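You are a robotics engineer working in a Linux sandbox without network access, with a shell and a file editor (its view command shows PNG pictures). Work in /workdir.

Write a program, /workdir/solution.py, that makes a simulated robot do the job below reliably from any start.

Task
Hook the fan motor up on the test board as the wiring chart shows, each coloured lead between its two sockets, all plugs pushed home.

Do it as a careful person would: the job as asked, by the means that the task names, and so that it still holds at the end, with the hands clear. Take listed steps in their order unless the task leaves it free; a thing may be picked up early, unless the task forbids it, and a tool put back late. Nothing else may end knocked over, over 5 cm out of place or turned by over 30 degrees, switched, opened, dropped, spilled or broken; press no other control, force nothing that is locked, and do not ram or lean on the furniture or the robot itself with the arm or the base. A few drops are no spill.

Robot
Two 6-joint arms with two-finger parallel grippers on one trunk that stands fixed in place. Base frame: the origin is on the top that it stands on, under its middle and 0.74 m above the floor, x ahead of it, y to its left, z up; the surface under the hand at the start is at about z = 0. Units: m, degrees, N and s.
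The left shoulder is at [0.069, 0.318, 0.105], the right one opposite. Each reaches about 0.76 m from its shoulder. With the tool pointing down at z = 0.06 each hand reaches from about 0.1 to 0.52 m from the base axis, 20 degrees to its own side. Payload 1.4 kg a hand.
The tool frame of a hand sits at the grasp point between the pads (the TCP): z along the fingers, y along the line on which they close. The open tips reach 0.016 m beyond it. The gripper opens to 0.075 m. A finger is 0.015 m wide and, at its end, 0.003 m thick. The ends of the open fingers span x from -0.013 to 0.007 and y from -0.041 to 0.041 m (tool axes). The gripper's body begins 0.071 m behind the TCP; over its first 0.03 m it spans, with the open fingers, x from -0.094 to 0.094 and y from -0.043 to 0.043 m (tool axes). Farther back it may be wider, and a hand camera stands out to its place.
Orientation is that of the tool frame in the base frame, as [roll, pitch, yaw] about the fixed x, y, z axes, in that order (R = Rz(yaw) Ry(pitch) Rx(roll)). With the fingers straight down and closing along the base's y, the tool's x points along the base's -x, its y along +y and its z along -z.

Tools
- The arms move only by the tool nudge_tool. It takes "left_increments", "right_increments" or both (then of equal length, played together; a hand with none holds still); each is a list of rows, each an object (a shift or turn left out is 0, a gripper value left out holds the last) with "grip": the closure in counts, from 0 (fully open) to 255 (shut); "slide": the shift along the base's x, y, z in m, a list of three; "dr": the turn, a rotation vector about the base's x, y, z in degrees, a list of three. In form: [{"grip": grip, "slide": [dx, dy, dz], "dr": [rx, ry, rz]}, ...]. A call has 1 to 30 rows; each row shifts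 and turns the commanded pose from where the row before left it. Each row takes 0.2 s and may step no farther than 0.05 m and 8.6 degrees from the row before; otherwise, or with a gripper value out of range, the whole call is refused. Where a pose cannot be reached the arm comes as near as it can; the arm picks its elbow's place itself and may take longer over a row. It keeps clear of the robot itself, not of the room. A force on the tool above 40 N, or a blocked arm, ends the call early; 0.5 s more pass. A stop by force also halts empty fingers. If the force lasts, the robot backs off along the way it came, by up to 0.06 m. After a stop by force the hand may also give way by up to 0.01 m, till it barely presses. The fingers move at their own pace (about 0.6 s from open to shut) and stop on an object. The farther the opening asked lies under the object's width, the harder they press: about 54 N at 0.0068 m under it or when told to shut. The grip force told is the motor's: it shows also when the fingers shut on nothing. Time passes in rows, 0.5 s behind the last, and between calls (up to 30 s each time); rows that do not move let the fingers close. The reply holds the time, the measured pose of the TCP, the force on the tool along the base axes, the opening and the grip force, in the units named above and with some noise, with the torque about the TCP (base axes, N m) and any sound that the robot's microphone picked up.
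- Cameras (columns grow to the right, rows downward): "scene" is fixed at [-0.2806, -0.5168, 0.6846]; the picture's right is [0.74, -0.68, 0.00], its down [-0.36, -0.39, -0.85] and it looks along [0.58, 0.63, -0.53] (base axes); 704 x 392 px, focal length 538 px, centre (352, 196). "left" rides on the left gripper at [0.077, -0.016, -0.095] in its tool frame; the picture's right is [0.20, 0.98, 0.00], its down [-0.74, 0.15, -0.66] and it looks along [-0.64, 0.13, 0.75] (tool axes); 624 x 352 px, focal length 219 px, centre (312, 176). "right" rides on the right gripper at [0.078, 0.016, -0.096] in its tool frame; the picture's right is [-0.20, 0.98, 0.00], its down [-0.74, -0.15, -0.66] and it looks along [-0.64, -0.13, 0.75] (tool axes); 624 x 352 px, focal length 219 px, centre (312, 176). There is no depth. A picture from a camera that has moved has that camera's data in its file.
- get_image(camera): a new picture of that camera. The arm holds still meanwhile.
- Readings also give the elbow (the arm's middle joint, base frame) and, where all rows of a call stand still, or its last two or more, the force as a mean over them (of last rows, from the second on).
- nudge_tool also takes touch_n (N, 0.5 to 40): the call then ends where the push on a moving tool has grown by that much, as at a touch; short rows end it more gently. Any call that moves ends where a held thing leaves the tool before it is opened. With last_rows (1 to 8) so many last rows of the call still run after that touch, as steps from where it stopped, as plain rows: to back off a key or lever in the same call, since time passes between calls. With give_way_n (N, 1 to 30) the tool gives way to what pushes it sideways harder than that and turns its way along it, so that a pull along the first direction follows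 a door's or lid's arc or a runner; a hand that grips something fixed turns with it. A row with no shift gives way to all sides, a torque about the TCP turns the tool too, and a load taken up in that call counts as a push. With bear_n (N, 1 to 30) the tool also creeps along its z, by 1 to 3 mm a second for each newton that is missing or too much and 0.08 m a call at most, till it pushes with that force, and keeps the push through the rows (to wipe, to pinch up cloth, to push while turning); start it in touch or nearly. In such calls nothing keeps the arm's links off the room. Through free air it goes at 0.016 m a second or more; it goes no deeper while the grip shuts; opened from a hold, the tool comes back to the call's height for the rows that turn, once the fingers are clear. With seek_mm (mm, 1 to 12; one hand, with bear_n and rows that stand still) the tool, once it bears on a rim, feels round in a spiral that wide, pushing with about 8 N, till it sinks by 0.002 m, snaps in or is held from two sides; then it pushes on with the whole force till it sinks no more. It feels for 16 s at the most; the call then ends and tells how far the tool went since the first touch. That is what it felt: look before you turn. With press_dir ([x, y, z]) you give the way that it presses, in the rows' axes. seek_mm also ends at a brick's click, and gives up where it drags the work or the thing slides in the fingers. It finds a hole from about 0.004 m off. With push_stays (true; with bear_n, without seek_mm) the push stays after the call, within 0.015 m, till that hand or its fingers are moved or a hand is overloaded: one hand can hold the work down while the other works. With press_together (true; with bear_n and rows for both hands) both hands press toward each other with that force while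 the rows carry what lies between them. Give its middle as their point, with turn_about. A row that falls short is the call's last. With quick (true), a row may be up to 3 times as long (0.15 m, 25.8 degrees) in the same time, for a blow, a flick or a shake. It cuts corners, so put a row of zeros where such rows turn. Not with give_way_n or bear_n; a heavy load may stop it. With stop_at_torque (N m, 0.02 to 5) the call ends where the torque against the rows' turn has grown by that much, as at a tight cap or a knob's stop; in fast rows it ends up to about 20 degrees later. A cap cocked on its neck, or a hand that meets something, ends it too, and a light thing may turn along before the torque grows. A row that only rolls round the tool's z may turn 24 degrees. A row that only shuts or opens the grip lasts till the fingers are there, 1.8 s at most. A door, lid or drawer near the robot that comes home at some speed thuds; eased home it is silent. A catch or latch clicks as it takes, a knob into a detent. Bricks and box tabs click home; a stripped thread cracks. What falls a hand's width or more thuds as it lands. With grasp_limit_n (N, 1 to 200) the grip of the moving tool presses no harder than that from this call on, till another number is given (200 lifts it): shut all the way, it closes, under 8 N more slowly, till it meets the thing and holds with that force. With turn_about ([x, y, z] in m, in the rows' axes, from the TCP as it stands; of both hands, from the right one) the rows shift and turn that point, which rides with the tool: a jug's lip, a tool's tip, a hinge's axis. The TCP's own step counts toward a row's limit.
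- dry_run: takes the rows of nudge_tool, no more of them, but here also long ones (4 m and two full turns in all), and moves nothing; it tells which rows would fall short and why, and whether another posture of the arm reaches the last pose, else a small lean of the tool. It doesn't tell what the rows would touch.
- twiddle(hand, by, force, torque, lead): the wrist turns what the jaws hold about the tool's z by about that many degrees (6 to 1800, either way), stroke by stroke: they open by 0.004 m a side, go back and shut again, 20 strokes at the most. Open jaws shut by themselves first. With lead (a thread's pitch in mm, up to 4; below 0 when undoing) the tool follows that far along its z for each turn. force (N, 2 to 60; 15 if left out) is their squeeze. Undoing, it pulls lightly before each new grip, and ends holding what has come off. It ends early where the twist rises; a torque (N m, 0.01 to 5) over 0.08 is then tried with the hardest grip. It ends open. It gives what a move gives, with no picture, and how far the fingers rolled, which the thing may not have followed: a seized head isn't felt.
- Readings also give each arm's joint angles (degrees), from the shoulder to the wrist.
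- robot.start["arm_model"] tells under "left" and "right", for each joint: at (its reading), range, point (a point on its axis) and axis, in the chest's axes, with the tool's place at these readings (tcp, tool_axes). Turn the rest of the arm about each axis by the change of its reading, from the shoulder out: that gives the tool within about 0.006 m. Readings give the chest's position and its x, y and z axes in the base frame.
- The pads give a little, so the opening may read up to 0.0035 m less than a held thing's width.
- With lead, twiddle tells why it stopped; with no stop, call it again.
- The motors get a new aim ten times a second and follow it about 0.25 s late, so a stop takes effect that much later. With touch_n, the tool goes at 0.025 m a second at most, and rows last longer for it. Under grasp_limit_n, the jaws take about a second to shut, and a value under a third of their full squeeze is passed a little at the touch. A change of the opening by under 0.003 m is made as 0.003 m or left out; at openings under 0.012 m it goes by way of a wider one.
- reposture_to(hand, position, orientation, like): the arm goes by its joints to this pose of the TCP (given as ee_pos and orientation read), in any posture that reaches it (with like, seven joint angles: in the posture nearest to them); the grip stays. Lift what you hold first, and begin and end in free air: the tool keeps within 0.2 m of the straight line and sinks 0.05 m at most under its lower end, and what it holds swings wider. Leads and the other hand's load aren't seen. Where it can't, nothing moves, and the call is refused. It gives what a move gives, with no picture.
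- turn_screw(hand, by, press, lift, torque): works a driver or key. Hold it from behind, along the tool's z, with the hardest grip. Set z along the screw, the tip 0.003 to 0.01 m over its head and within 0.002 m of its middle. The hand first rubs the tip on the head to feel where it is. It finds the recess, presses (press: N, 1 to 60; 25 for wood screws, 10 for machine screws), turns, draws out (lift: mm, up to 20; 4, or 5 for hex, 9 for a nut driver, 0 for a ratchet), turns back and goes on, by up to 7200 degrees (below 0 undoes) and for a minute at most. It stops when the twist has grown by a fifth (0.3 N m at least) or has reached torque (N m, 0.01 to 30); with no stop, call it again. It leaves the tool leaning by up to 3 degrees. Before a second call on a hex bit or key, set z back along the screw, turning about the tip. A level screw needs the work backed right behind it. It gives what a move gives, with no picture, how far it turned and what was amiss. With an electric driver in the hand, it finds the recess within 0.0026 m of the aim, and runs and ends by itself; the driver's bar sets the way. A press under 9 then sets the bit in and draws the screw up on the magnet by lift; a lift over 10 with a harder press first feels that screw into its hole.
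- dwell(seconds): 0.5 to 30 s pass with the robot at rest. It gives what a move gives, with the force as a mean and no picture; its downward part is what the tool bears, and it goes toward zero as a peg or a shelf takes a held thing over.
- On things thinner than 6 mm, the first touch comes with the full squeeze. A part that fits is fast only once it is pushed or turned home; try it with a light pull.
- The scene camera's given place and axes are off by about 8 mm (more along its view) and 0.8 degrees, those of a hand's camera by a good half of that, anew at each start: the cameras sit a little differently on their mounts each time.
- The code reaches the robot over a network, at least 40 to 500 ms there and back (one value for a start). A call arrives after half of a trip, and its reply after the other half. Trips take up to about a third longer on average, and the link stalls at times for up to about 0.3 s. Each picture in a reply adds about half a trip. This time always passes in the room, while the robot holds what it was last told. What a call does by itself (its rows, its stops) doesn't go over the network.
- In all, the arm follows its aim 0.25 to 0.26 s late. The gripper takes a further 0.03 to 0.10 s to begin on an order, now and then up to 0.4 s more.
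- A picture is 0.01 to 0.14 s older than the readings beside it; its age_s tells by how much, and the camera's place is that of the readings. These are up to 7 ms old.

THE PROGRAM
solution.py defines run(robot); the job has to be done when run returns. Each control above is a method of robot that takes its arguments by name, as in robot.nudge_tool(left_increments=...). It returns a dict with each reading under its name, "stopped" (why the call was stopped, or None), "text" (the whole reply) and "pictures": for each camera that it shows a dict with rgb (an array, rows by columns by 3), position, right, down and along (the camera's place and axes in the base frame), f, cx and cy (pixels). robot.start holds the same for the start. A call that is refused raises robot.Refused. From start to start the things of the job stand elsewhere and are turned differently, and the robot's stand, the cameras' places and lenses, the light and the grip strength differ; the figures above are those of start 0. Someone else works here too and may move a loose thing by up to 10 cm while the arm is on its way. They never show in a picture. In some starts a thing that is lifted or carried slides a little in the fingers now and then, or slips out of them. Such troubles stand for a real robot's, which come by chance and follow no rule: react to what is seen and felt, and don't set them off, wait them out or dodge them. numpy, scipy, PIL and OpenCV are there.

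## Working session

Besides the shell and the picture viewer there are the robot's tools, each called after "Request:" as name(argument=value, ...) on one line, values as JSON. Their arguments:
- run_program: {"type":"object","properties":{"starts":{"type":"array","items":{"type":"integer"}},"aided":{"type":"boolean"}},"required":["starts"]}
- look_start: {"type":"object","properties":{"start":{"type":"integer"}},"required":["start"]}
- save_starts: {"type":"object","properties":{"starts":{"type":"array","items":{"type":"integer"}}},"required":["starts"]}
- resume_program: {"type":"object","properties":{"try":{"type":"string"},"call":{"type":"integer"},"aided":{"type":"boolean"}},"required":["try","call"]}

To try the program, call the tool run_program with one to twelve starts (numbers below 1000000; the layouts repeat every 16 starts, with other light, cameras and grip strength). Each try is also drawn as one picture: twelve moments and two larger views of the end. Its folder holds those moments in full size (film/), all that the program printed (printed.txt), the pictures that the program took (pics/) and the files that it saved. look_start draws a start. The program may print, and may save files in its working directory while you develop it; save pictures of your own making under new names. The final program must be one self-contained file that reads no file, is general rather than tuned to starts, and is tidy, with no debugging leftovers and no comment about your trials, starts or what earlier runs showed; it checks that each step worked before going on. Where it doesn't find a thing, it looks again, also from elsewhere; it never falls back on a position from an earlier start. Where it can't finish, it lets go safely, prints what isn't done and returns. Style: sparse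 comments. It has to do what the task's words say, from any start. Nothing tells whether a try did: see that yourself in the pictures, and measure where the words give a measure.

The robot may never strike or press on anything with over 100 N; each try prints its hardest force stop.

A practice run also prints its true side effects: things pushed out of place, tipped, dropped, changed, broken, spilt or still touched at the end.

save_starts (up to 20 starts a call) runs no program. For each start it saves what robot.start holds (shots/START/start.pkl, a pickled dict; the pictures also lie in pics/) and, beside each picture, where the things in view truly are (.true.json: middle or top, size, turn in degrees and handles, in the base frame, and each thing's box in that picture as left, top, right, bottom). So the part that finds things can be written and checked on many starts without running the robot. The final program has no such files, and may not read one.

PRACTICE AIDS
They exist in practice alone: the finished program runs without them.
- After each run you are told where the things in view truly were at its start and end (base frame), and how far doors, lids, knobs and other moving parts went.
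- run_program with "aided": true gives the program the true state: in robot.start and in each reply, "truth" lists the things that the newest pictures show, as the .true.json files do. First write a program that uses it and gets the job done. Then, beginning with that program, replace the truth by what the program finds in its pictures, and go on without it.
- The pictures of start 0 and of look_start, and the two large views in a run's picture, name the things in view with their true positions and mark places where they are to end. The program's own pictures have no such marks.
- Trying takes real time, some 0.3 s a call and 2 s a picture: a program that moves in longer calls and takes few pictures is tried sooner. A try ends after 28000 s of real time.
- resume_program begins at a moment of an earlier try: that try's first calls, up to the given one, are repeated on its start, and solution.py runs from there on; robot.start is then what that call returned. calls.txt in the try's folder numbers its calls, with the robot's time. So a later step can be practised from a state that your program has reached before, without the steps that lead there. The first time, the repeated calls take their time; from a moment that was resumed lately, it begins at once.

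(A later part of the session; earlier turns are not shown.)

```bash
cd /workdir && ls && wc -l src/*.py && cat mk.sh && cat src/kin.py src/see.py
```

```text
__pycache__
dev.py
exp
lst.py
mg.py
mk.sh
mont.py
old
pics
runs
sh.py
shots
sim.py
solution.py
src
start0
tmp
  121 src/arm.py
   45 src/base0.py
  213 src/cell.py
   39 src/devtools.py
   53 src/expbase.py
  107 src/kin.py
  149 src/plugs.py
  139 src/see.py
  866 total
cd /workdir; cat src/kin.py src/see.py src/arm.py src/cell.py src/devtools.py $1 > solution.py; python3 -m py_compile solution.py
import math
import numpy as np
import cv2
from scipy.optimize import least_squares
from scipy.spatial.transform import Rotation

UP = np.array([0.0, 0.0, 1.0])


def norm(v):
    return np.linalg.norm(v, axis=-1)


def unit(v):
    return v / (norm(v)[..., None] + 1e-12)


def vector(*parts):
    return np.stack(np.broadcast_arrays(*parts), -1).astype(float)


def level(angle):
    return vector(np.cos(angle), np.sin(angle), 0)


def bearing(v):
    return np.arctan2(v[..., 1], v[..., 0])


def wrap(a):
    return (a + math.pi) % (2 * math.pi) - math.pi


def rot(vec):
    return Rotation.from_rotvec(vec).as_matrix()


def rotvec(R):
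    return Rotation.from_matrix(R).as_rotvec()


def tool_axes(heading, lean, tilt=0.0):
    """Tool frame whose camera looks toward `heading`; a lean lowers the camera, a tilt lowers one finger."""
    return Rotation.from_euler("ZXY", vector(heading, tilt, -lean)).as_matrix() * [-1, 1, -1]


class Chain:
    """Kinematics of one arm, from the robot's own arm model. Poses and joint vectors may come in stacks."""

    def __init__(self, model, chest):
        self.used = [i for i, axis in enumerate(model["axis"]) if np.linalg.norm(axis) > 0.5]
        self.axis = unit(np.array(model["axis"])[self.used])
        self.point = np.array([model["point"][i] for i in self.used]) + chest
        self.at = np.radians([model["at"][i] for i in self.used])
        self.lo, self.hi = np.radians([model["range"][i] for i in self.used]).T
        self.tcp = np.array(model["tcp"]) + chest
        self.axes = Rotation.from_matrix(np.array(model["tool_axes"]).T).as_matrix()
        self.base = self.point[0] * [1, 1, 0]
        z = self.axes[:, 2]
        along = np.linalg.lstsq(np.c_[z, -self.axis[4]], self.point[4] - self.point[5], rcond=None)[0][0]
        wrist = self.point[5] + along * z
        self.wrist = (wrist - self.tcp) @ self.axes
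        self.shoulder = norm((self.point[1] - self.base)[:2]), self.point[1][2]
        self.links = norm(np.diff([*self.point[1:4], wrist], axis=0))
        self.zero = self._angles(self.tcp, self.axes)
        self.sign = np.sign(wrap(self._angles(*self.forward(self.at + 0.01 * np.eye(6))) - self.zero).diagonal())

    def frames(self, q):
        """Tool pose, and a point on each joint's axis with that axis."""
        angle = (q - self.at)[..., None, None]
        cross = np.cross(np.eye(3), self.axis[:, None])
        steps = np.eye(3) + np.sin(angle) * cross + (1 - np.cos(angle)) * (cross @ cross)
        R, p = np.eye(3), np.broadcast_to(self.point[0], (*steps.shape[:-3], 3))
        points, axes = [], []
        for i, link in enumerate(np.diff(self.point, axis=0, append=[self.tcp])):
            R = R @ steps[..., i, :, :]
            points.append(p)
            axes.append(R @ self.axis[i])
            p = p + R @ link
        return p, R @ self.axes, np.stack(points, -2), np.stack(axes, -2)

    def forward(self, q):
        return self.frames(q)[:2]

    def _angles(self, p, R):
        w = p + R @ self.wrist - self.base
        turn, z = bearing(w), R[..., 2]
        pitch = np.arctan2((z * level(turn)).sum(-1), -z[..., 2])
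        swing = np.arcsin(np.clip((z * level(turn + math.pi / 2)).sum(-1), -1, 1))
        a, b, c = self.links
        r = norm(w[..., :2]) - c * np.sin(pitch) - self.shoulder[0]
        h = w[..., 2] + c * np.cos(pitch) - self.shoulder[1]
        d = np.hypot(r, h)
        d = np.where((d > abs(a - b) + 1e-3) & (d < a + b - 1e-4), d, np.nan)
        upper = np.arctan2(h, r) + np.arccos((a * a + d * d - b * b) / (2 * a * d))
        elbow = np.arccos((a * a + b * b - d * d) / (2 * a * b))
        hinge = np.cos(pitch)[..., None] * level(turn) + np.sin(pitch)[..., None] * UP
        roll = np.arctan2((R[..., 1] * hinge).sum(-1), -(R[..., 0] * hinge).sum(-1))
        return vector(turn, upper, elbow, pitch - upper - elbow, swing, roll)

    def inverse(self, p, R):
        middle = (self.lo + self.hi) / 2
        return middle + wrap(self.at + self.sign * (self._angles(p, R) - self.zero) - middle)

    def slack(self, q):
        """Distance to the nearest joint limit, in radians; negative where out of reach."""
        return np.nan_to_num(np.minimum(q - self.lo, self.hi - q).min(-1), nan=-1.0)


DECK = 0.046
SOCKETS = {name: np.array([0.0, y, DECK]) for name, y in
           zip("N L IN 1 2 3 A B".split(), (0.154, 0.118, 0.054, 0.018, -0.018, -0.054, -0.118, -0.154))}
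SOCKETS.update({name: np.array([0.118, 0.084 - 0.036 * i, DECK])
                for i, name in enumerate("COM LOW MID HI RUN AUX".split())})
SOCKET_XYZ = np.array(list(SOCKETS.values()))
SOCKET_TINT = np.array([-0.15] * 2 + [0.0] * 4 + [-0.9] * 2 + [0.33] * 6)


class View:
    """A picture with the best known pose of its camera."""

    def __init__(self, picture, position=None, axes=None):
        self.rgb = picture["rgb"]
        self.f, self.centre = picture["f"], np.array([picture["cx"], picture["cy"]])
        given = Rotation.from_matrix(np.c_[picture["right"], picture["down"], picture["along"]]).as_matrix()
        self.position = np.array(picture["position"], float) if position is None else position
        self.axes = given if axes is None else axes
        self.log = np.log(self.rgb.astype(np.float32) + 8)

    def project(self, points, position=None, axes=None):
        d = (points - (self.position if position is None else position)) @ (self.axes if axes is None else axes)
        return self.centre + self.f * d[..., :2] / np.maximum(d[..., 2:], 1e-3)

    def ray(self, uv):
        uv = np.asarray(uv, float)
        return np.concatenate([(uv - self.centre) / self.f, np.ones_like(uv[..., :1])], -1) @ self.axes.T

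    def on_plane(self, uv, z):
        d = self.ray(uv)
        return self.position + d * (z - self.position[2]) / d[..., 2:]

    def shows(self, points, margin=2):
        uv = self.project(points)
        return ((uv > margin) & (uv < np.array(self.rgb.shape[1::-1]) - margin)).all(-1)

    def sample(self, image, points):
        uv = np.clip(self.project(points) - 0.5, -1e3, 1e4).astype(np.float32)
        return cv2.remap(image, uv[..., 0], uv[..., 1], cv2.INTER_LINEAR, borderMode=cv2.BORDER_REPLICATE)


def plane_grid(x0, x1, y0, y1, z, step):
    return np.stack(np.broadcast_arrays(np.arange(x0, x1, step)[:, None], np.arange(y0, y1, step)[None], z), -1)


def ring(inner, outer, angle=0.0, spread=4.0):
    y, x = np.mgrid[-13:14, -13:14]
    r = np.hypot(x, y)
    k = np.clip(r - inner + 0.5, 0, 1) * np.clip(outer - r + 0.5, 0, 1) * (abs(wrap(np.arctan2(y, x) - angle)) < spread)
    return (k / k.sum()).astype(np.float32)


DISC_SECTORS = [ring(9.8, 11.8, a, 0.5) - ring(4.5, 6.8, a, 0.6) for a in np.arange(8) * math.pi / 4]


def disc_maps(view, grid):
    """On a millimetre grid: how much each spot looks like a socket's dark disc, and the tint round it."""
    flat = view.sample(view.log, grid)
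    grey = flat.mean(2)
    sectors = np.sort([cv2.filter2D(grey, -1, k) for k in DISC_SECTORS], 0)
    seen = cv2.erode(view.shows(grid).astype(np.uint8), np.ones((21, 21), np.uint8))
    tint = cv2.filter2D(flat[..., 2] - flat[..., 0], -1, ring(9.8, 11.8))
    return np.minimum(1.5 * sectors[0], sectors[2]) * seen, tint


def find_board(view):
    """The number of sockets that agree, and x, y and yaw of the middle of the near row."""
    grid = plane_grid(0.1, 0.65, -0.6, 0.6, DECK, 0.001)
    score, tint = disc_maps(view, grid)
    layers = {t: cv2.dilate(np.clip(score / 0.3, 0, 1) * (abs(tint - t) < 0.35), np.ones((7, 7), np.uint8))
              for t in set(SOCKET_TINT)}
    best = (0.0, None)
    for yaw in np.radians([0, -2, 2, -4, 4, -7, 7, -10, 10]):
        cells = np.round(SOCKET_XYZ @ rot([0, 0, yaw]).T * 1000).astype(int)
        votes = sum(np.roll(layers[t], (-i, -j), (0, 1)) for (i, j, _), t in zip(cells, SOCKET_TINT))
        votes = cv2.GaussianBlur(votes, (0, 0), 1.5)
        top = np.unravel_index(votes.argmax(), votes.shape)
        if votes[top] > best[0] + 0.5:
            best = (float(votes[top]), np.r_[grid[top][:2], yaw])
    return best


def find_discs(view, sockets, reach):
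    """Rows of pixel position and tint, for the dark discs within reach of these sockets."""
    (x0, y0, _), (x1, y1, _) = sockets.min(0) - reach - 0.015, sockets.max(0) + reach + 0.015
    grid = plane_grid(x0, x1, y0, y1, sockets[0, 2], 0.001)
    score, tint = disc_maps(view, grid)
    turn = np.arange(24) * math.pi / 12
    spokes, radii = np.c_[np.cos(turn), np.sin(turn), 0 * turn], np.arange(0.0052, 0.0115, 0.0003)
    basis = np.c_[np.ones(24), spokes[:, :2], np.cos(2 * turn), np.sin(2 * turn)]
    grey, found = np.exp(view.log.mean(2)), []
    for i, j in np.argwhere((score == cv2.dilate(score, np.ones((15, 15), np.uint8))) & (score > 0.2)):
        spot = grid[i, j].copy()
        for _ in range(2):
            edge = np.maximum(np.diff(view.sample(grey, spot + spokes[:, None] * radii[:, None])), 0) ** 3 + 1e-9
            rim = edge @ (radii[1:] - 0.00015) / edge.sum(1)
            fit = np.linalg.lstsq(basis, rim, rcond=None)[0]
            spot[:2] += fit[1:3]
        if np.std(rim - basis @ fit) < 0.0004:
            found.append([*view.project(spot), tint[i, j]])
    return np.array(found).reshape(-1, 3)


def match_sockets(view, sockets, shift, turn):
    """Which sockets the picture shows, and where; the camera may be off by this shift and turn."""
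    reach = min(0.06, 3 * shift + 0.6 * turn)
    discs = find_discs(view, sockets, reach)
    if not len(discs):
        return np.zeros(0, int), np.zeros((0, 2))
    sigma = np.array([shift] * 3 + [turn] * 3)
    barred = 1e3 * ((abs(discs[:, 2:] - SOCKET_TINT) > 0.35) | ((sockets - view.position) @ view.axes[:, 2] < 0.02))
    apart = np.linalg.norm(view.on_plane(discs[:, :2], sockets[0, 2])[:, None] - sockets, axis=2)

    def predict(x):
        return view.project(sockets, view.position + x[:3], rot(x[3:]) @ view.axes)

    best = (0.0, [])
    for seed in np.argwhere((apart < reach) & (barred == 0)):
        pairs, x = [tuple(seed)], np.zeros(6)
        if pairs[0] in best[1]:
            continue
        for _ in range(5):
            uv = predict(x)
            J = np.stack([(predict(x + 1e-5 * e) - uv) / 1e-5 for e in np.eye(6)], -1)
            d, s = np.array(pairs).T
            A, r = J[s].reshape(-1, 6) / 0.6, (discs[d, :2] - uv[s]).ravel() / 0.6
            cov = np.linalg.inv(A.T @ A + np.diag(sigma ** -2.0))
            x = x + cov @ (A.T @ r - x / sigma ** 2)
            miss = discs[:, None, :2] - predict(x)
            weight = np.linalg.inv(J @ cov @ J.transpose(0, 2, 1) + np.eye(2))
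            m = np.einsum("dsi,sij,dsj->ds", miss, weight, miss) + barred
            pairs = [(i, j) for i, j in enumerate(m.argmin(1)) if m[i, j] < 10 and m[:, j].argmin() == i] or pairs
        score = sum(8 - m[i, j] / 2 for i, j in pairs) - ((x / sigma) ** 2).sum() / 2
        if score > best[0]:
            best = (score, pairs)
    d, s = np.array(best[1], int).reshape(-1, 2).T
    return s, discs[d, :2]
```

```bash
cd /workdir && cat src/arm.py src/cell.py
```

```text
# Calibration terms of an arm: joint offsets, camera shift and turn on its mount, sag, play, shift and tilt of its base.
ERROR_SIGMA = np.array([0.015] * 3 + [0.045] * 3 + [0.006] * 3 + [0.008] * 3 + [0.001, 0.002, 0.006, 0.006]
                       + [0.003] * 3 + [0.005] * 3 + [0.012] * 2)
JOINT_LAG = np.radians([0.19, 0.55, 0.55, 0.38, 0.29, 0.3])
JOINT_STEP = np.radians([5, 5, 5, 7, 7, 8])
OPEN = 0.075


class Setback(Exception):
    """A step did not work; the job may try again."""


class Arm:
    """One arm: turns readings into true poses, and true targets into rows for the robot."""

    def __init__(self, robot, side):
        self.robot, self.side = robot, side
        self.chain = Chain(robot.start["arm_model"][side], np.array(robot.start["chest position"]))
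        self.error, self.sightings, self.tip_pixels = np.zeros(len(ERROR_SIGMA)), [], None
        self.play, self.way, self.trim = 0.0, np.zeros(6), np.zeros(6)
        self.note(robot.start)
        self.aim, self.want = self.read, self.q
        self.lens = View(robot.start["pictures"][side])
        p, R = self.read
        self.mount = (self.lens.position - p) @ R, R.T @ self.lens.axes

    def note(self, reply):
        self.read = (np.array(reply[self.side + "_ee_pos"]),
                     Rotation.from_euler("xyz", reply[self.side + "_orientation"], degrees=True).as_matrix())
        self.q = self.chain.inverse(*self.read)
        if np.isnan(self.q).any():
            self.q = np.radians(reply[self.side + "_joint angles"])[self.chain.used]
        self.opening = reply[self.side + "_opening"]
        self.force = np.array(reply[self.side + "_ft_force"])

    def loads(self, q):
        """Rough torques of gravity on the middle joints, their signs at the wrist, and the side of the play."""
        p, R, points, axes = self.chain.frames(q)
        lever = 10 * ((p + R @ [-0.04, 0, -0.1])[..., None, :] - points[..., 1:5, :])
        lever[..., :2, :] += 4 * (points[..., 3:4, :] - points[..., 1:3, :])
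        lever[..., 0, :] += 8 * (points[..., 2, :] - points[..., 1, :])
        torque = (np.cross(UP, lever) * axes[..., 1:5, :]).sum(-1)
        return np.concatenate([torque, np.tanh(torque[..., 2:] / 0.1), np.full_like(torque[..., :1], self.play)], -1)

    @staticmethod
    def offsets(error, loads):
        return error[:6] + (error[12:19] * loads) @ np.eye(6)[[1, 2, 3, 4, 3, 4, 0]]

    def frames(self, q, loads=None, error=None):
        """True pose of the tool and places of the joints at these joint readings."""
        error = self.error if error is None else error
        p, R, points, _ = self.chain.frames(q + self.offsets(error, self.loads(q) if loads is None else loads))
        tilt, base = rot([*error[22:], 0]), self.chain.base + error[19:22]
        return (p - self.chain.base) @ tilt.T + base, tilt @ R, (points - self.chain.base) @ tilt.T + base

    def pose(self, q=None, loads=None, error=None):
        return self.frames(self.q if q is None else q, loads, error)[:2]

    def joints(self, p, R):
        tilt, base = rot([*self.error[22:], 0]), self.chain.base + self.error[19:22]
        q = self.chain.inverse((p - base) @ tilt + self.chain.base, tilt.T @ R)
        return q - self.offsets(self.error, self.loads(q - self.error[:6]))

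    def camera(self, p, R, error=None):
        error = self.error if error is None else error
        return p + R @ (self.mount[0] + error[6:9]), R @ rot(error[9:12]) @ self.mount[1]

    def look(self):
        """A new picture, placed by the calibration."""
        view = View(self.robot.get_image(camera=self.side)["pictures"][self.side])
        R = view.axes @ self.mount[1].T
        q = self.chain.inverse(view.position - R @ self.mount[0], R)
        self.q = self.q if np.isnan(q).any() else q
        view.q, view.loads, view.tool, view.opening = self.q, self.loads(self.q), self.pose(), self.opening
        view.position, view.axes = self.camera(*view.tool)
        return view

    def run(self, path, grip=None, hold=0, free=True, **options):
        """Plays joint vectors, a row each, ahead of the joints' friction; in free air it also learns their offsets."""
        rows = []
        for q in path:
            step = q - self.want
            self.way = np.clip(self.way + step / 0.002, -1, 1) if free else self.way
            self.play = float(np.clip(self.play + step[0] / 0.006, -1, 1))
            command = np.clip(q + self.trim + self.way * JOINT_LAG, self.chain.lo + 0.004, self.chain.hi - 0.004)
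            p, R = self.chain.forward(command)
            shift, turn = p - self.aim[0], rotvec(R @ self.aim[1].T)
            n = math.ceil(max(norm(shift) / 0.049, norm(turn) / 0.148, 1e-3))
            rows += [{"slide": (shift / n).tolist(), "dr": np.degrees(turn / n).tolist()} for _ in range(n)]
            self.aim, self.want = (p, R), q
        rows += [{"slide": [0.0, 0.0, 0.0]} for _ in range(hold)]
        if grip is not None:
            rows = [dict(row, grip=int(np.clip(round(255 * (1 - grip / OPEN)), 0, 255))) for row in rows]
        self.heard = ""
        for i in range(0, len(rows), 30):
            reply = self.robot.nudge_tool(**{self.side + "_increments": rows[i:i + 30]}, **options)
            self.note(reply)
            self.heard += "".join(line for line in reply["text"].splitlines() if line.startswith("heard"))
            if reply["stopped"] or "out of reach" in reply["text"]:
                self.aim, self.want, self.trim, self.way = self.read, self.q, np.zeros(6), np.zeros(6)
                raise Setback(f"the {self.side} arm stopped: {reply['stopped'] or 'out of reach'}")
        if free and len(path):
            self.trim += 0.6 * np.clip(self.want - self.q, -0.012, 0.012)

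    def line(self, p, R, step=0.025, start=None):
        """Joint vectors along the straight way to this pose."""
        p0, R0 = self.pose(self.want if start is None else start)
        turn = rotvec(R @ R0.T)
        n = math.ceil(max(norm(p - p0) / step, norm(turn) / 0.13, 1e-3))
        t = np.arange(1, n + 1)[:, None] / n
        path = self.joints(p0 + t * (p - p0), rot(t * turn) @ R0)
        if self.chain.slack(path).min() < 0.005:
            raise Setback(f"the {self.side} arm cannot go straight there")
        return list(path)


def sweep(q0, q1):
    n = math.ceil(max((abs(q1 - q0) / JOINT_STEP).max(), 1e-3))
    return [q0 + (q1 - q0) * k / n for k in range(1, n + 1)]


# Boxes in the board's frame, heights from the table: plate, the four blocks, motor, and the chart in steps.
BOXES = np.array([[-0.052, -0.197, 0, 0.259, 0.197, 0.012], [-0.042, 0.096, 0, 0.03, 0.176, DECK],
                  [-0.042, -0.076, 0, 0.03, 0.076, DECK], [-0.042, -0.176, 0, 0.03, -0.096, DECK],
                  [0.076, -0.118, 0, 0.148, 0.106, DECK], [0.18, -0.085, 0, 0.26, 0.075, 0.112]]
                 + [[0.268 + 0.025 * k, -0.217, 0, 0.43, 0.217, 0.045 * (k + 1)] for k in range(6)])


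def hand_spheres(opening):
    """Centres and radii of the hand in the tool frame; the first two are the fingertips."""
    w = opening / 2
    return np.array([[x, s * y, z, r] for x, y, z, r in (
        (-0.001, w + 0.002, 0.012, 0.004), (-0.008, w + 0.003, -0.008, 0.011), (-0.03, w + 0.01, -0.04, 0.016),
        (-0.084, w + 0.028, -0.066, 0.008), (-0.084, w, -0.066, 0.008), (-0.003, w + 0.028, -0.064, 0.009),
        (-0.075, 0.04, -0.08, 0.015), (-0.044, 0.0, -0.12, 0.04), (0.082, 0.012, -0.1, 0.022),
        (0.03, 0.0, -0.115, 0.012)) for s in (-1, 1)])


def fingertips(opening):
    return np.array([[0.005, s * (opening / 2 + 0.0012), 0.0145] for s in (-1, 1)])


class Cell:
    """Both arms and the board: calibration, clearances and free travel."""

    def __init__(self, robot):
        self.robot = robot
        self.arms = [Arm(robot, side) for side in ("left", "right")]
        self.board = self.board_guess = None
        self.ceiling = 0.0
        self.rng = np.random.default_rng(0)

    def place(self, points, board=None):
        """From the board's frame, whose origin is on the table under the middle of the near socket row."""
        x, y, yaw = self.board if board is None else board
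        return np.asarray(points) @ rot([0, 0, yaw]).T + [x, y, 0]

    def local(self, points):
        return (points - [*self.board[:2], 0]) @ rot([0, 0, self.board[2]])

    def other(self, arm):
        return self.arms[arm is self.arms[0]]

    def spheres(self, arm, q, opening):
        p, R, points = arm.frames(q)
        hand = np.r_[hand_spheres(opening), [[*arm.chain.wrist, 0.04]]]
        share = np.zeros((10, 6))
        for row, (joint, t) in zip(share, [(3, 0), (4, 0)] + [(j, t) for j in (2, 1) for t in (0, 0.25, 0.5, 0.75)]):
            row[joint:joint + 2] = 1 - t, t
        centres = np.concatenate([p[..., None, :] + hand[:, :3] @ R.swapaxes(-1, -2), share @ points], -2)
        return centres, np.r_[hand[:, 3], 0.05, 0.04, [0.045] * 8]

    def room(self, points, ceiling=0.0):
        """Distance from the table, the walls and the board, whose wiring reaches up to `ceiling`."""
        local = self.local(points)
        boxes = np.r_[BOXES, [[-0.03, -0.17, 0, 0.15, 0.17, ceiling]]]
        gap = np.maximum(boxes[:, :3] - local[..., None, :], local[..., None, :] - boxes[:, 3:])
        apart = norm(np.maximum(gap, 0)) + np.minimum(gap.max(-1), 0)
        return np.min([apart.min(-1), points[..., 2], 0.63 - abs(local[..., 1] + 0.01), 0.45 - local[..., 0]], axis=0)

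    def clearance(self, arm, q, opening=OPEN, skip=0, ceiling=None, alone=False):
        """Least gap between the arm and everything else; `skip` leaves out the first spheres of the hand."""
        centres, radii = self.spheres(arm, q, opening)
        gaps = [(self.room(centres[..., :-4, :], self.ceiling if ceiling is None else ceiling) - radii[:-4])[..., skip:],
                norm(centres[..., :2]) - radii - 0.075, 0.5 - centres[..., 2],
                norm(centres[..., -11:-8, :2] - arm.chain.base[:2]) - 0.07]
        for own in (*np.moveaxis(centres[..., -4:-1, None, :], -3, 0), *(a.chain.base + 0.04 * UP for a in self.arms)):
            gaps.append(norm(centres[..., :-8, :] - own) - radii[:-8] - 0.055)
        if not alone:
            other = self.other(arm)
            theirs, sizes = self.spheres(other, other.q, other.opening)
            gaps.append((norm(centres[..., None, :] - theirs) - sizes).min(-1) - radii - 0.02)
        return np.concatenate(gaps, -1).min(-1)

    def route(self, arm, q0, q1, opening, margin):
        """Joint vectors from q0 to q1 that keep the margin wherever the two ends allow it."""
        ends = np.array([q0, q1])
        spare = self.clearance(arm, ends, opening) - 0.002

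        def reach(a, b):
            path = np.array(sweep(a, b))
            need = np.minimum(margin, (spare + 0.12 * abs(path[:, None] - ends).max(2)).min(1))
            done = path[np.cumprod(self.clearance(arm, path, opening) >= need) > 0]
            return done, len(done) == len(path)

        def grow(tree, target):
            branch = min(tree, key=lambda nodes: abs(nodes[-1] - target).max())
            done, there = reach(branch[-1], target)
            if len(done):
                tree.append(branch + [done[-1]])
            return there

        trees = [[q0]], [[q1]]
        for k in range(450):
            margin *= 0.99
            mine, theirs = trees[k % 2], trees[1 - k % 2]
            if k:
                spread = self.rng.normal(size=6) * [0.2, 0.25, 0.25, 0.3, 0.3, 0.1] - [0, 0.2, 0.1, 0.2, 0, 0]
                target = (ends[k % 2] if k % 3 else ends.mean(0)) + (0.5 + k / 300) * spread
                grow(mine, np.clip(target, arm.chain.lo + 0.05, arm.chain.hi - 0.05))
            if grow(theirs, mine[-1][-1]):
                break
        else:
            raise Setback(f"no free way for the {arm.side} arm")
        stops = trees[0][-1] + trees[1][-1][-2::-1]
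        stops = [q0] + [q for a, b in zip(stops, stops[1:]) for q in sweep(a, b)]
        path, i = [], 0
        while i < len(stops) - 1:
            j = next(j for j in range(len(stops) - 1, i, -1) if j == i + 1 or reach(stops[i], stops[j])[1])
            path, i = path + sweep(stops[i], stops[j]), j
        return path

    def park(self, arm):
        """Folds an arm away, as far from the board as the room allows."""
        heading = np.radians(np.arange(-100, 101, 10))
        p = arm.chain.base + 0.24 * level(heading) + 0.2 * UP
        q = arm.joints(p, tool_axes(heading, 0.5))
        best = q[np.argmax(norm(p - self.place([0.05, 0, 0])) + 30 * np.minimum(self.clearance(arm, q, alone=True), 0.05))]
        if abs(best - arm.q).max() > 0.1:
            arm.run(self.route(arm, arm.want, best, arm.opening, 0.04))

    def way_to(self, arm, q, opening, margin=0.035, start=None):
        """A free way to q; the other arm makes room first if it has to."""
        start = arm.want if start is None else start
        ahead = np.array(sweep(start, q))
        if (self.clearance(arm, ahead, opening) < np.minimum(0.06, self.clearance(arm, ahead, opening, alone=True))).any():
            self.park(self.other(arm))
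        return self.route(arm, start, q, opening, margin)

    def sight(self, arm, view, rough=False):
        """Adds the sockets that a picture shows to the calibration."""
        index, uv = match_sockets(view, self.place(SOCKET_XYZ), *((0.012, 0.07) if rough else (0.003, 0.012)))
        if len(index) >= (6 if rough else 2):
            arm.sightings.append((view.q, view.loads, index, uv))
            self.fit()

    def fit(self):
        n = len(ERROR_SIGMA)

        def misses(arm, error, board):
            sockets, out = self.place(SOCKET_XYZ, board), [np.zeros(0)]
            if arm.sightings:
                q, loads, indices, pixels = zip(*arm.sightings)
                cameras = arm.camera(*arm.pose(np.array(q), np.array(loads), error), error)
                out += [(arm.lens.project(sockets[index], *camera) - uv).ravel() / 0.7
                        for index, uv, *camera in zip(indices, pixels, *cameras)]
            if arm.tip_pixels is not None:
                camera = arm.camera(np.zeros(3), np.eye(3), error)
                out.append((arm.lens.project(fingertips(OPEN), *camera) - arm.tip_pixels).ravel() / 0.4)
            return np.concatenate(out)

        sigma = np.r_[ERROR_SIGMA, ERROR_SIGMA, 0.02, 0.02, 0.02]
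        for _ in range(3):
            x = np.r_[self.arms[0].error, self.arms[1].error, self.board - self.board_guess]
            H, g = np.diag(sigma ** -2.0), x / sigma ** 2
            for k, arm in enumerate(self.arms):
                r, own = misses(arm, arm.error, self.board), np.r_[k * n:k * n + n, 2 * n:2 * n + 3]
                J = np.array([misses(arm, arm.error + e[:n], self.board + e[n:]) - r
                              for e in 1e-6 * np.eye(n + 3)]).T / 1e-6
                weight = 1 / np.maximum(1, abs(r) / 1.5) ** 1.5
                H[np.ix_(own, own)] += J.T * weight @ J
                g[own] += J.T @ (weight * r)
                arm.misfit = 0.7 * float(np.median(abs(r))) if len(r) else math.inf
            x -= np.linalg.solve(H, g)
            self.arms[0].error, self.arms[1].error, self.board = x[:n], x[n:2 * n], self.board_guess + x[2 * n:]

    def outlooks(self, arm, low, high, targets, slant, margin=0.05):
        """Random free postures with the tool in a box of the board's frame, and the targets that each one sees."""
        count = 5000
        p = self.place(self.rng.uniform(low, high, (count, 3)))
        R = tool_axes(bearing(p - arm.chain.base) + self.rng.uniform(-1.9, 1.9, count),
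                      self.rng.uniform(-0.75, 0.6, count), self.rng.uniform(-0.5, 0.5, count))
        q = arm.joints(p, R)
        keep = np.flatnonzero((arm.chain.slack(q) > 0.08) & (q[:, 2] > 0.65))[:1200]
        keep = keep[self.clearance(arm, q[keep], alone=True) > margin]
        position, axes = arm.camera(p[keep], R[keep])
        u, v = np.moveaxis(arm.lens.project(targets, position[:, None], axes) - arm.lens.centre, -1, 0)
        rays = targets - position[:, None]
        seen = (abs(u) < 280) & (abs(v) < 155) & ((v < -40) | (abs(u) > 100 + np.minimum(v + 40, 80)))
        return q[keep], seen & (norm(rays) < -rays[..., 2] / math.cos(slant)), norm(rays)

    def calibrate(self, arm):
        """Looks at the sockets from postures that differ as much as they can."""
        q, seen, _ = self.outlooks(arm, [-0.1, -0.27, 0.08], [0.1, 0.27, 0.18], self.place(SOCKET_XYZ), 1.1, 0.055)
        good = (seen.sum(1) >= 7) & seen[:, 8:].any(1)
        if good.sum() < 8:
            return
        q, worth = q[good], 0.02 * seen[good].sum(1)
        chosen, views = [worth.argmax()], []
        while len(chosen) < 8:
            chosen.append((worth + norm((q[:, None] - q[chosen]) * [1.5, 1, 1, 1, 1, 0.7]).min(1)).argmax())
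        while chosen:
            k = min(chosen, key=lambda k: abs(q[k] - arm.q).max()) if views else chosen[0]
            chosen.remove(k)
            arm.run(self.way_to(arm, q[k], OPEN, 0.05), OPEN, hold=1)
            views.append(arm.look())
            self.sight(arm, views[-1], rough=len(arm.sightings) < 4)
        self.find_fingertips(arm, views)
        self.fit()

    def find_fingertips(self, arm, views):
        """The fingers are what stays dark in every picture."""
        grey = cv2.resize(np.max([v.log.mean(2) for v in views], 0), None, fx=4, fy=4, interpolation=cv2.INTER_LINEAR)
        grey, tips = np.exp(grey), []
        for u, v in 4 * arm.lens.project(fingertips(OPEN), *arm.camera(np.zeros(3), np.eye(3))):
            u0, v0 = int(u) - 120, int(v) - 120
            patch = grey[v0:v0 + 260, u0:u0 + 240]
            labels = cv2.connectedComponents((patch < np.mean(np.percentile(patch, [5, 70]))).astype(np.uint8))[1]
            rows, cols = np.nonzero(labels == np.bincount(labels[-1], weights=labels[-1] > 0).argmax())
            tips.append([(u0 + cols[rows < rows.min() + 6].mean() + 0.5) / 4, (v0 + rows.min()) / 4])
        if 110 < np.linalg.norm(np.subtract(*tips)) < 150:
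            arm.tip_pixels = np.array(tips)
```

```bash
cd /workdir && cat src/plugs.py src/devtools.py
```

```text
# Mean and spread of lightness, log red/green and log green/blue, measured against the table top.
PLASTICS = {"blue": [[-0.43, -0.58, -0.86], [0.35, 0.12, 0.14]], "brown": [[-0.71, 0.27, 0.1], [0.3, 0.045, 0.08]],
            "white": [[0.3, -0.14, -0.24], [0.3, 0.035, 0.06]], "yellow": [[-0.22, 0.03, 1.1], [0.35, 0.06, 0.25]],
            "red": [[-0.67, 0.98, -0.15], [0.35, 0.2, 0.09]], "black": [[-1.15, -0.12, -0.23], [0.3, 0.04, 0.08]],
            "purple": [[-0.38, 0.29, -0.98], [0.35, 0.08, 0.17]]}
SURFACES = np.array([[[0, 0, 0], [0.35, 0.035, 0.07]], [[-0.66, 0.07, 0.01], [0.45, 0.04, 0.09]],
                     [[0.29, -0.11, -0.16], [0.3, 0.03, 0.05]], [[0.14, -0.15, -0.26], [0.3, 0.03, 0.05]],
                     [[0.11, -0.04, 0.28], [0.35, 0.03, 0.08]], [[0.04, -0.28, -0.34], [0.35, 0.04, 0.06]]])
RADIUS, PIN, LENGTH = 0.0065, 0.017, 0.055
# Points of a plug's outline: distance from the tip, from the axis, outward normal along and across, and weight.
OUTLINE = np.array([[s, side * t, ns, side * nt, w] for side in (-1, 1) for s, t, ns, nt, w in
                    [(s, RADIUS, 0, 1, 1) for s in (0.02, 0.025, 0.03, 0.035, 0.041)]
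                    + [(PIN, 0.0039, -1, 0, 1), (PIN, 0.005, -0.9, 0.3, 1), (0.047, 0.0053, 0.3, 0.95, 1),
                       (0.052, 0.0038, 0.3, 0.95, 1), (0.06, 0.002, 0, 1, 0.7), (0.067, 0.002, 0, 1, 0.5)]])


class Plug:
    """A plug's place: the tip of its pin, and the way that it points."""

    def __init__(self, tip, axis, score=0.0):
        self.tip, self.axis, self.score = tip, axis, score

    def at(self, distance):
        return self.tip - distance * self.axis


def climb(score, start, spread, rng, rounds=8):
    """Cross-entropy search for the best score near `start`."""
    mean, cov = np.array(start, float), np.diag(np.square(spread))
    for _ in range(rounds):
        x = rng.multivariate_normal(mean, cov, 160, method="cholesky")
        elite = x[np.argsort(-score(x))[:20]]
        mean, cov = elite.mean(0), 0.25 * cov + 0.9 * np.cov(elite.T)
    return mean, float(score(mean[None])[0])


class Scene:
    """A hand camera's picture, sorted by colour with the help of what is known to stand in it."""

    def __init__(self, cell, arm, view):
        self.cell, self.view, self.shares = cell, view, {}
        h, w = view.rgb.shape[:2]
        rays = view.ray(np.stack(np.meshgrid(np.arange(2, w, 4), np.arange(2, h, 4)), -1))
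        boxes = np.r_[[[-0.03 - cell.board[0], -0.6, -1, 0.43, 0.6, 0]], BOXES].reshape(-1, 2, 3)
        t = (boxes - cell.local(view.position)) / (rays @ rot([0, 0, cell.board[2]]) + 1e-9)[..., None, None, :]
        near = t.min(-2).max(-1)
        near = np.where((near > 0) & (near < t.max(-2).min(-1)), near, 9.0)
        self.depth, surface = near.min(-1), np.where(near.min(-1) < 9, near.argmin(-1), len(boxes))
        self.hidden = cv2.resize((surface >= len(SURFACES)).astype(np.uint8), (w, h), interpolation=cv2.INTER_NEAREST)
        self.hide_robot(arm)
        tone = view.log @ np.array([[1 / 3, 1, 0], [1 / 3, -1, 1], [1 / 3, 0, -1]], np.float32)
        known = self.hidden[2::4, 2::4] == 0
        light = tone[2::4, 2::4][known] - SURFACES[surface[known], 0]
        self.tone = tone - (np.median(light, 0) if len(light) > 50 else 0).astype(np.float32)

    def hide_robot(self, arm):
        view, w = self.view, self.view.opening / 2
        finger = np.array([[x, w + y, z] for y0, y1, z, xs in ((-0.0005, 0.0035, 0.016, (0.007, -0.007)),
                                                               (-0.0005, 0.032, -0.066, (0.008, -0.094)))
                           for x in xs for y in (y0, y1)] + [[0.008, w + 0.029, -0.048]])
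        palm = np.array([[x, y, z] for x in (-0.094, 0.008) for y in (-0.05, 0.05) for z in (-0.066, -0.09)])
        p, R = view.tool
        for part in (finger, finger * [1, -1, 1], palm):
            cv2.fillConvexPoly(self.hidden, cv2.convexHull(view.project(p + part @ R.T).astype(np.int32)), 1)
        other = self.cell.other(arm)
        centres, radii = self.cell.spheres(other, other.q, other.opening)
        feet = [a.chain.base + [0, y, 0] for a in self.cell.arms for y in (-0.065, 0, 0.065)] + [np.zeros(3)]
        self.hide(np.r_[centres, feet], np.r_[radii + 0.015, [0.05] * 7])

    def hide(self, centres, radii):
        ball = unit(np.random.default_rng(0).normal(size=(40, 3)))
        for centre, radius in zip(centres, radii):
            if (centre - self.view.position) @ self.view.axes[:, 2] > radius + 0.01:
                outline = cv2.convexHull(self.view.project(centre + radius * ball).astype(np.int32))
                cv2.fillConvexPoly(self.hidden, outline, 1)

    def share(self, colour):
        """For each pixel, how likely it is to show this plastic."""
        if colour not in self.shares:
            kinds = {**PLASTICS, **{k: SURFACES[k] for k in (0, 1, 4, 5)}}
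            tone = cv2.GaussianBlur(self.tone, (0, 0), 0.6)
            odds = {k: (1 + np.square((tone - mean) / spread).sum(-1) / 5) ** -4 / spread.prod()
                    for k, (mean, spread) in zip(kinds, np.array(list(kinds.values()), np.float32))}
            total = sum(odds.values())
            self.shares = {k: cv2.GaussianBlur(odds[k] / total, (0, 0), 0.8) for k in PLASTICS}
        return self.shares[colour]

    def masked(self, colour):
        image = np.where(self.hidden, np.float32(np.nan), self.share(colour))
        image[[0, -1]] = image[:, [0, -1]] = np.nan
        return image

    def match(self, image, tip, axis, outline=OUTLINE, width=1.3):
        """How well the picture shows plugs at these places, from 0 to 1."""
        ray = tip - 0.03 * axis - self.view.position
        side = unit(np.cross(axis, ray))
        back = np.cross(side, unit(ray))
        s, t, ns, nt, weight = outline.T
        bulge = abs((unit(ray) * axis).sum(-1, keepdims=True)) * np.sqrt(RADIUS ** 2 - t ** 2) * (ns < 0)
        edge = tip[:, None] - s[:, None] * axis[:, None] + t[:, None] * side[:, None] - bulge[..., None] * back[:, None]
        step = (ns[:, None] * back[:, None] + nt[:, None] * side[:, None]) * (norm(ray) * width / self.view.f)[:, None, None]
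        inner, outer = self.view.sample(image, edge - step), self.view.sample(image, edge + step)
        return np.nan_to_num(inner - outer) @ weight / weight.sum()

    def spots(self, colour):
        """Places where this plastic shows as a patch as wide as a plug."""
        solid = ((self.share(colour) > 0.4) & (self.hidden == 0)).astype(np.uint8)
        depth = cv2.resize(self.depth, solid.shape[::-1], interpolation=cv2.INTER_NEAREST)
        pixels = cv2.GaussianBlur(cv2.distanceTransform(solid, cv2.DIST_L2, 5), (0, 0), 1.0)
        width, found = pixels * depth / self.view.f, []
        peaks = (pixels == cv2.dilate(pixels, np.ones((9, 9)))) & (pixels > 2) & (width > 0.0035) & (width < 0.016)
        for v, u in sorted(np.argwhere(peaks), key=lambda at: abs(width[tuple(at)] - RADIUS)):
            ray = self.view.ray([u + 0.5, v + 0.5])
            spot = self.view.position + ray * (depth[v, u] - RADIUS / max(-ray[2], 0.3))
            if -unit(ray)[2] > 0.4 and all(norm(spot - other) > 0.02 for other in found):
                found.append(spot)
        return found[:8]


def fit_plug(scenes, colour, spot):
    """The plug that best explains the pictures near this place; one that rests on something is preferred."""
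    cell, images = scenes[0].cell, [scene.masked(colour) for scene in scenes]

    def shape(x):
        axis = np.cos(x[:, 4:]) * level(x[:, 3]) + np.sin(x[:, 4:]) * UP
        return x[:, :3] + 0.03 * axis, axis

    def score(x, width=1.3):
        tip, axis = shape(x)
        gap = (cell.room(tip[:, None] - [[0], [PIN], [0.043]] * axis[:, None]) - [0.002, RADIUS, RADIUS]).min(1)
        return (np.mean([scene.match(image, tip, axis, width=width) for scene, image in zip(scenes, images)], 0)
                - 0.012 * np.log1p((gap / 0.002) ** 2) - 0.012 * np.log1p((x[:, 4] / 0.1) ** 2))

    yaw, along, across = (a.ravel() for a in np.meshgrid(np.arange(24) * math.pi / 12, np.arange(-3, 4), [-1, 0, 1]))
    seeds = np.c_[spot + 0.004 * along[:, None] * level(yaw) + 0.003 * across[:, None] * level(yaw + 1.57), yaw, 0 * yaw]
    rough = score(seeds, 2.5)
    seeds = seeds[[rough.argmax(), np.argmax(rough - (np.cos(yaw - yaw[rough.argmax()]) > -0.5))]]
    x, best = max((climb(score, seed, [0.003, 0.003, 0.004, 0.15, 0.15], cell.rng) for seed in seeds), key=lambda r: r[1])
    return Plug(*(part[0] for part in shape(x[None])), best)


def find_plugs(scene, colour):
    found = []
    for plug in sorted((fit_plug([scene], colour, spot) for spot in scene.spots(colour)), key=lambda plug: -plug.score):
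        if plug.score > 0.3 and all(norm(plug.at(0.03) - other.at(0.03)) > 0.011 for other in found):
            found.append(plug)
    return found

import pickle, os, time
np.set_printoptions(precision=4, suppress=True, linewidth=200)
def TR(az,lean,tilt=0): return tool_axes(math.radians(az),math.radians(lean),math.radians(tilt))
class Rec:
    def __init__(s,robot): s.r=robot; s.start=robot.start; s.Refused=robot.Refused; s.log=[('start',None,robot.start)]; s.last=robot.start
    def __getattr__(s,name):
        if name.startswith('__'): raise AttributeError(name)
        def f(**kw):
            out=getattr(s.r,name)(**kw); s.log.append((name,kw,out))
            if 'left_ee_pos' in out: s.last=out
            return out
        return f
LINES=[]; VIEWS={}
def say(*a): LINES.append(' '.join(str(x) for x in a))
_look=Arm.look
def look(self):
    v=_look(self)
    if hasattr(self.robot,'log'):
        v.call=len(self.robot.log)-1; VIEWS[v.call]={k:x for k,x in v.__dict__.items() if k not in('rgb','log')}; VIEWS[v.call]['side']=self.side
    return v
Arm.look=look
def rep(arm,tag=''):
    p,R=arm.pose(); g,G=arm.pose(arm.want); out=arm.robot.last
    extra=[l for l in out['text'].split('\n') if not any(l.startswith(k) for k in ('time_s','left_','right_','chest','left joints allow','right joints allow'))]
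    say(f"#{len(arm.robot.log)-1} {out['time_s']} {arm.side[0]} {tag} p{np.round(p*1000,1)} e{np.round((p-g)*1000,1)} r{np.round(np.degrees(rotvec(R@G.T)),1)} F{arm.force} op {arm.opening} gf {out[arm.side+'_grip_force']}",extra or '')
def finish(rec):
    pickle.dump(rec.log,open('log.pkl','wb')); pickle.dump(VIEWS,open('views.pkl','wb')); open('say.txt','w').write('\n'.join(LINES)+'\n')
class _P(pickle.Pickler):
    def persistent_id(s,o):
        if isinstance(o,Rec) or type(o).__name__ in('Fake','Sim'): return 'robot'
        if isinstance(o,type) and globals().get(o.__name__) is o and o.__module__ not in ('builtins',) and not o.__module__.startswith(('scipy','numpy')): return o.__name__
def checkpoint(cell,name):
    with open(name+'.pkl','wb') as f: _P(f).dump(cell)
    say('CHECKPOINT',name,'call',len(cell.robot.log)-1)
def restore(robot,f):
    class U(pickle.Unpickler):
        def persistent_load(s,k): return robot if k=='robot' else globals()[k]
    return U(open(f,'rb')).load()
```

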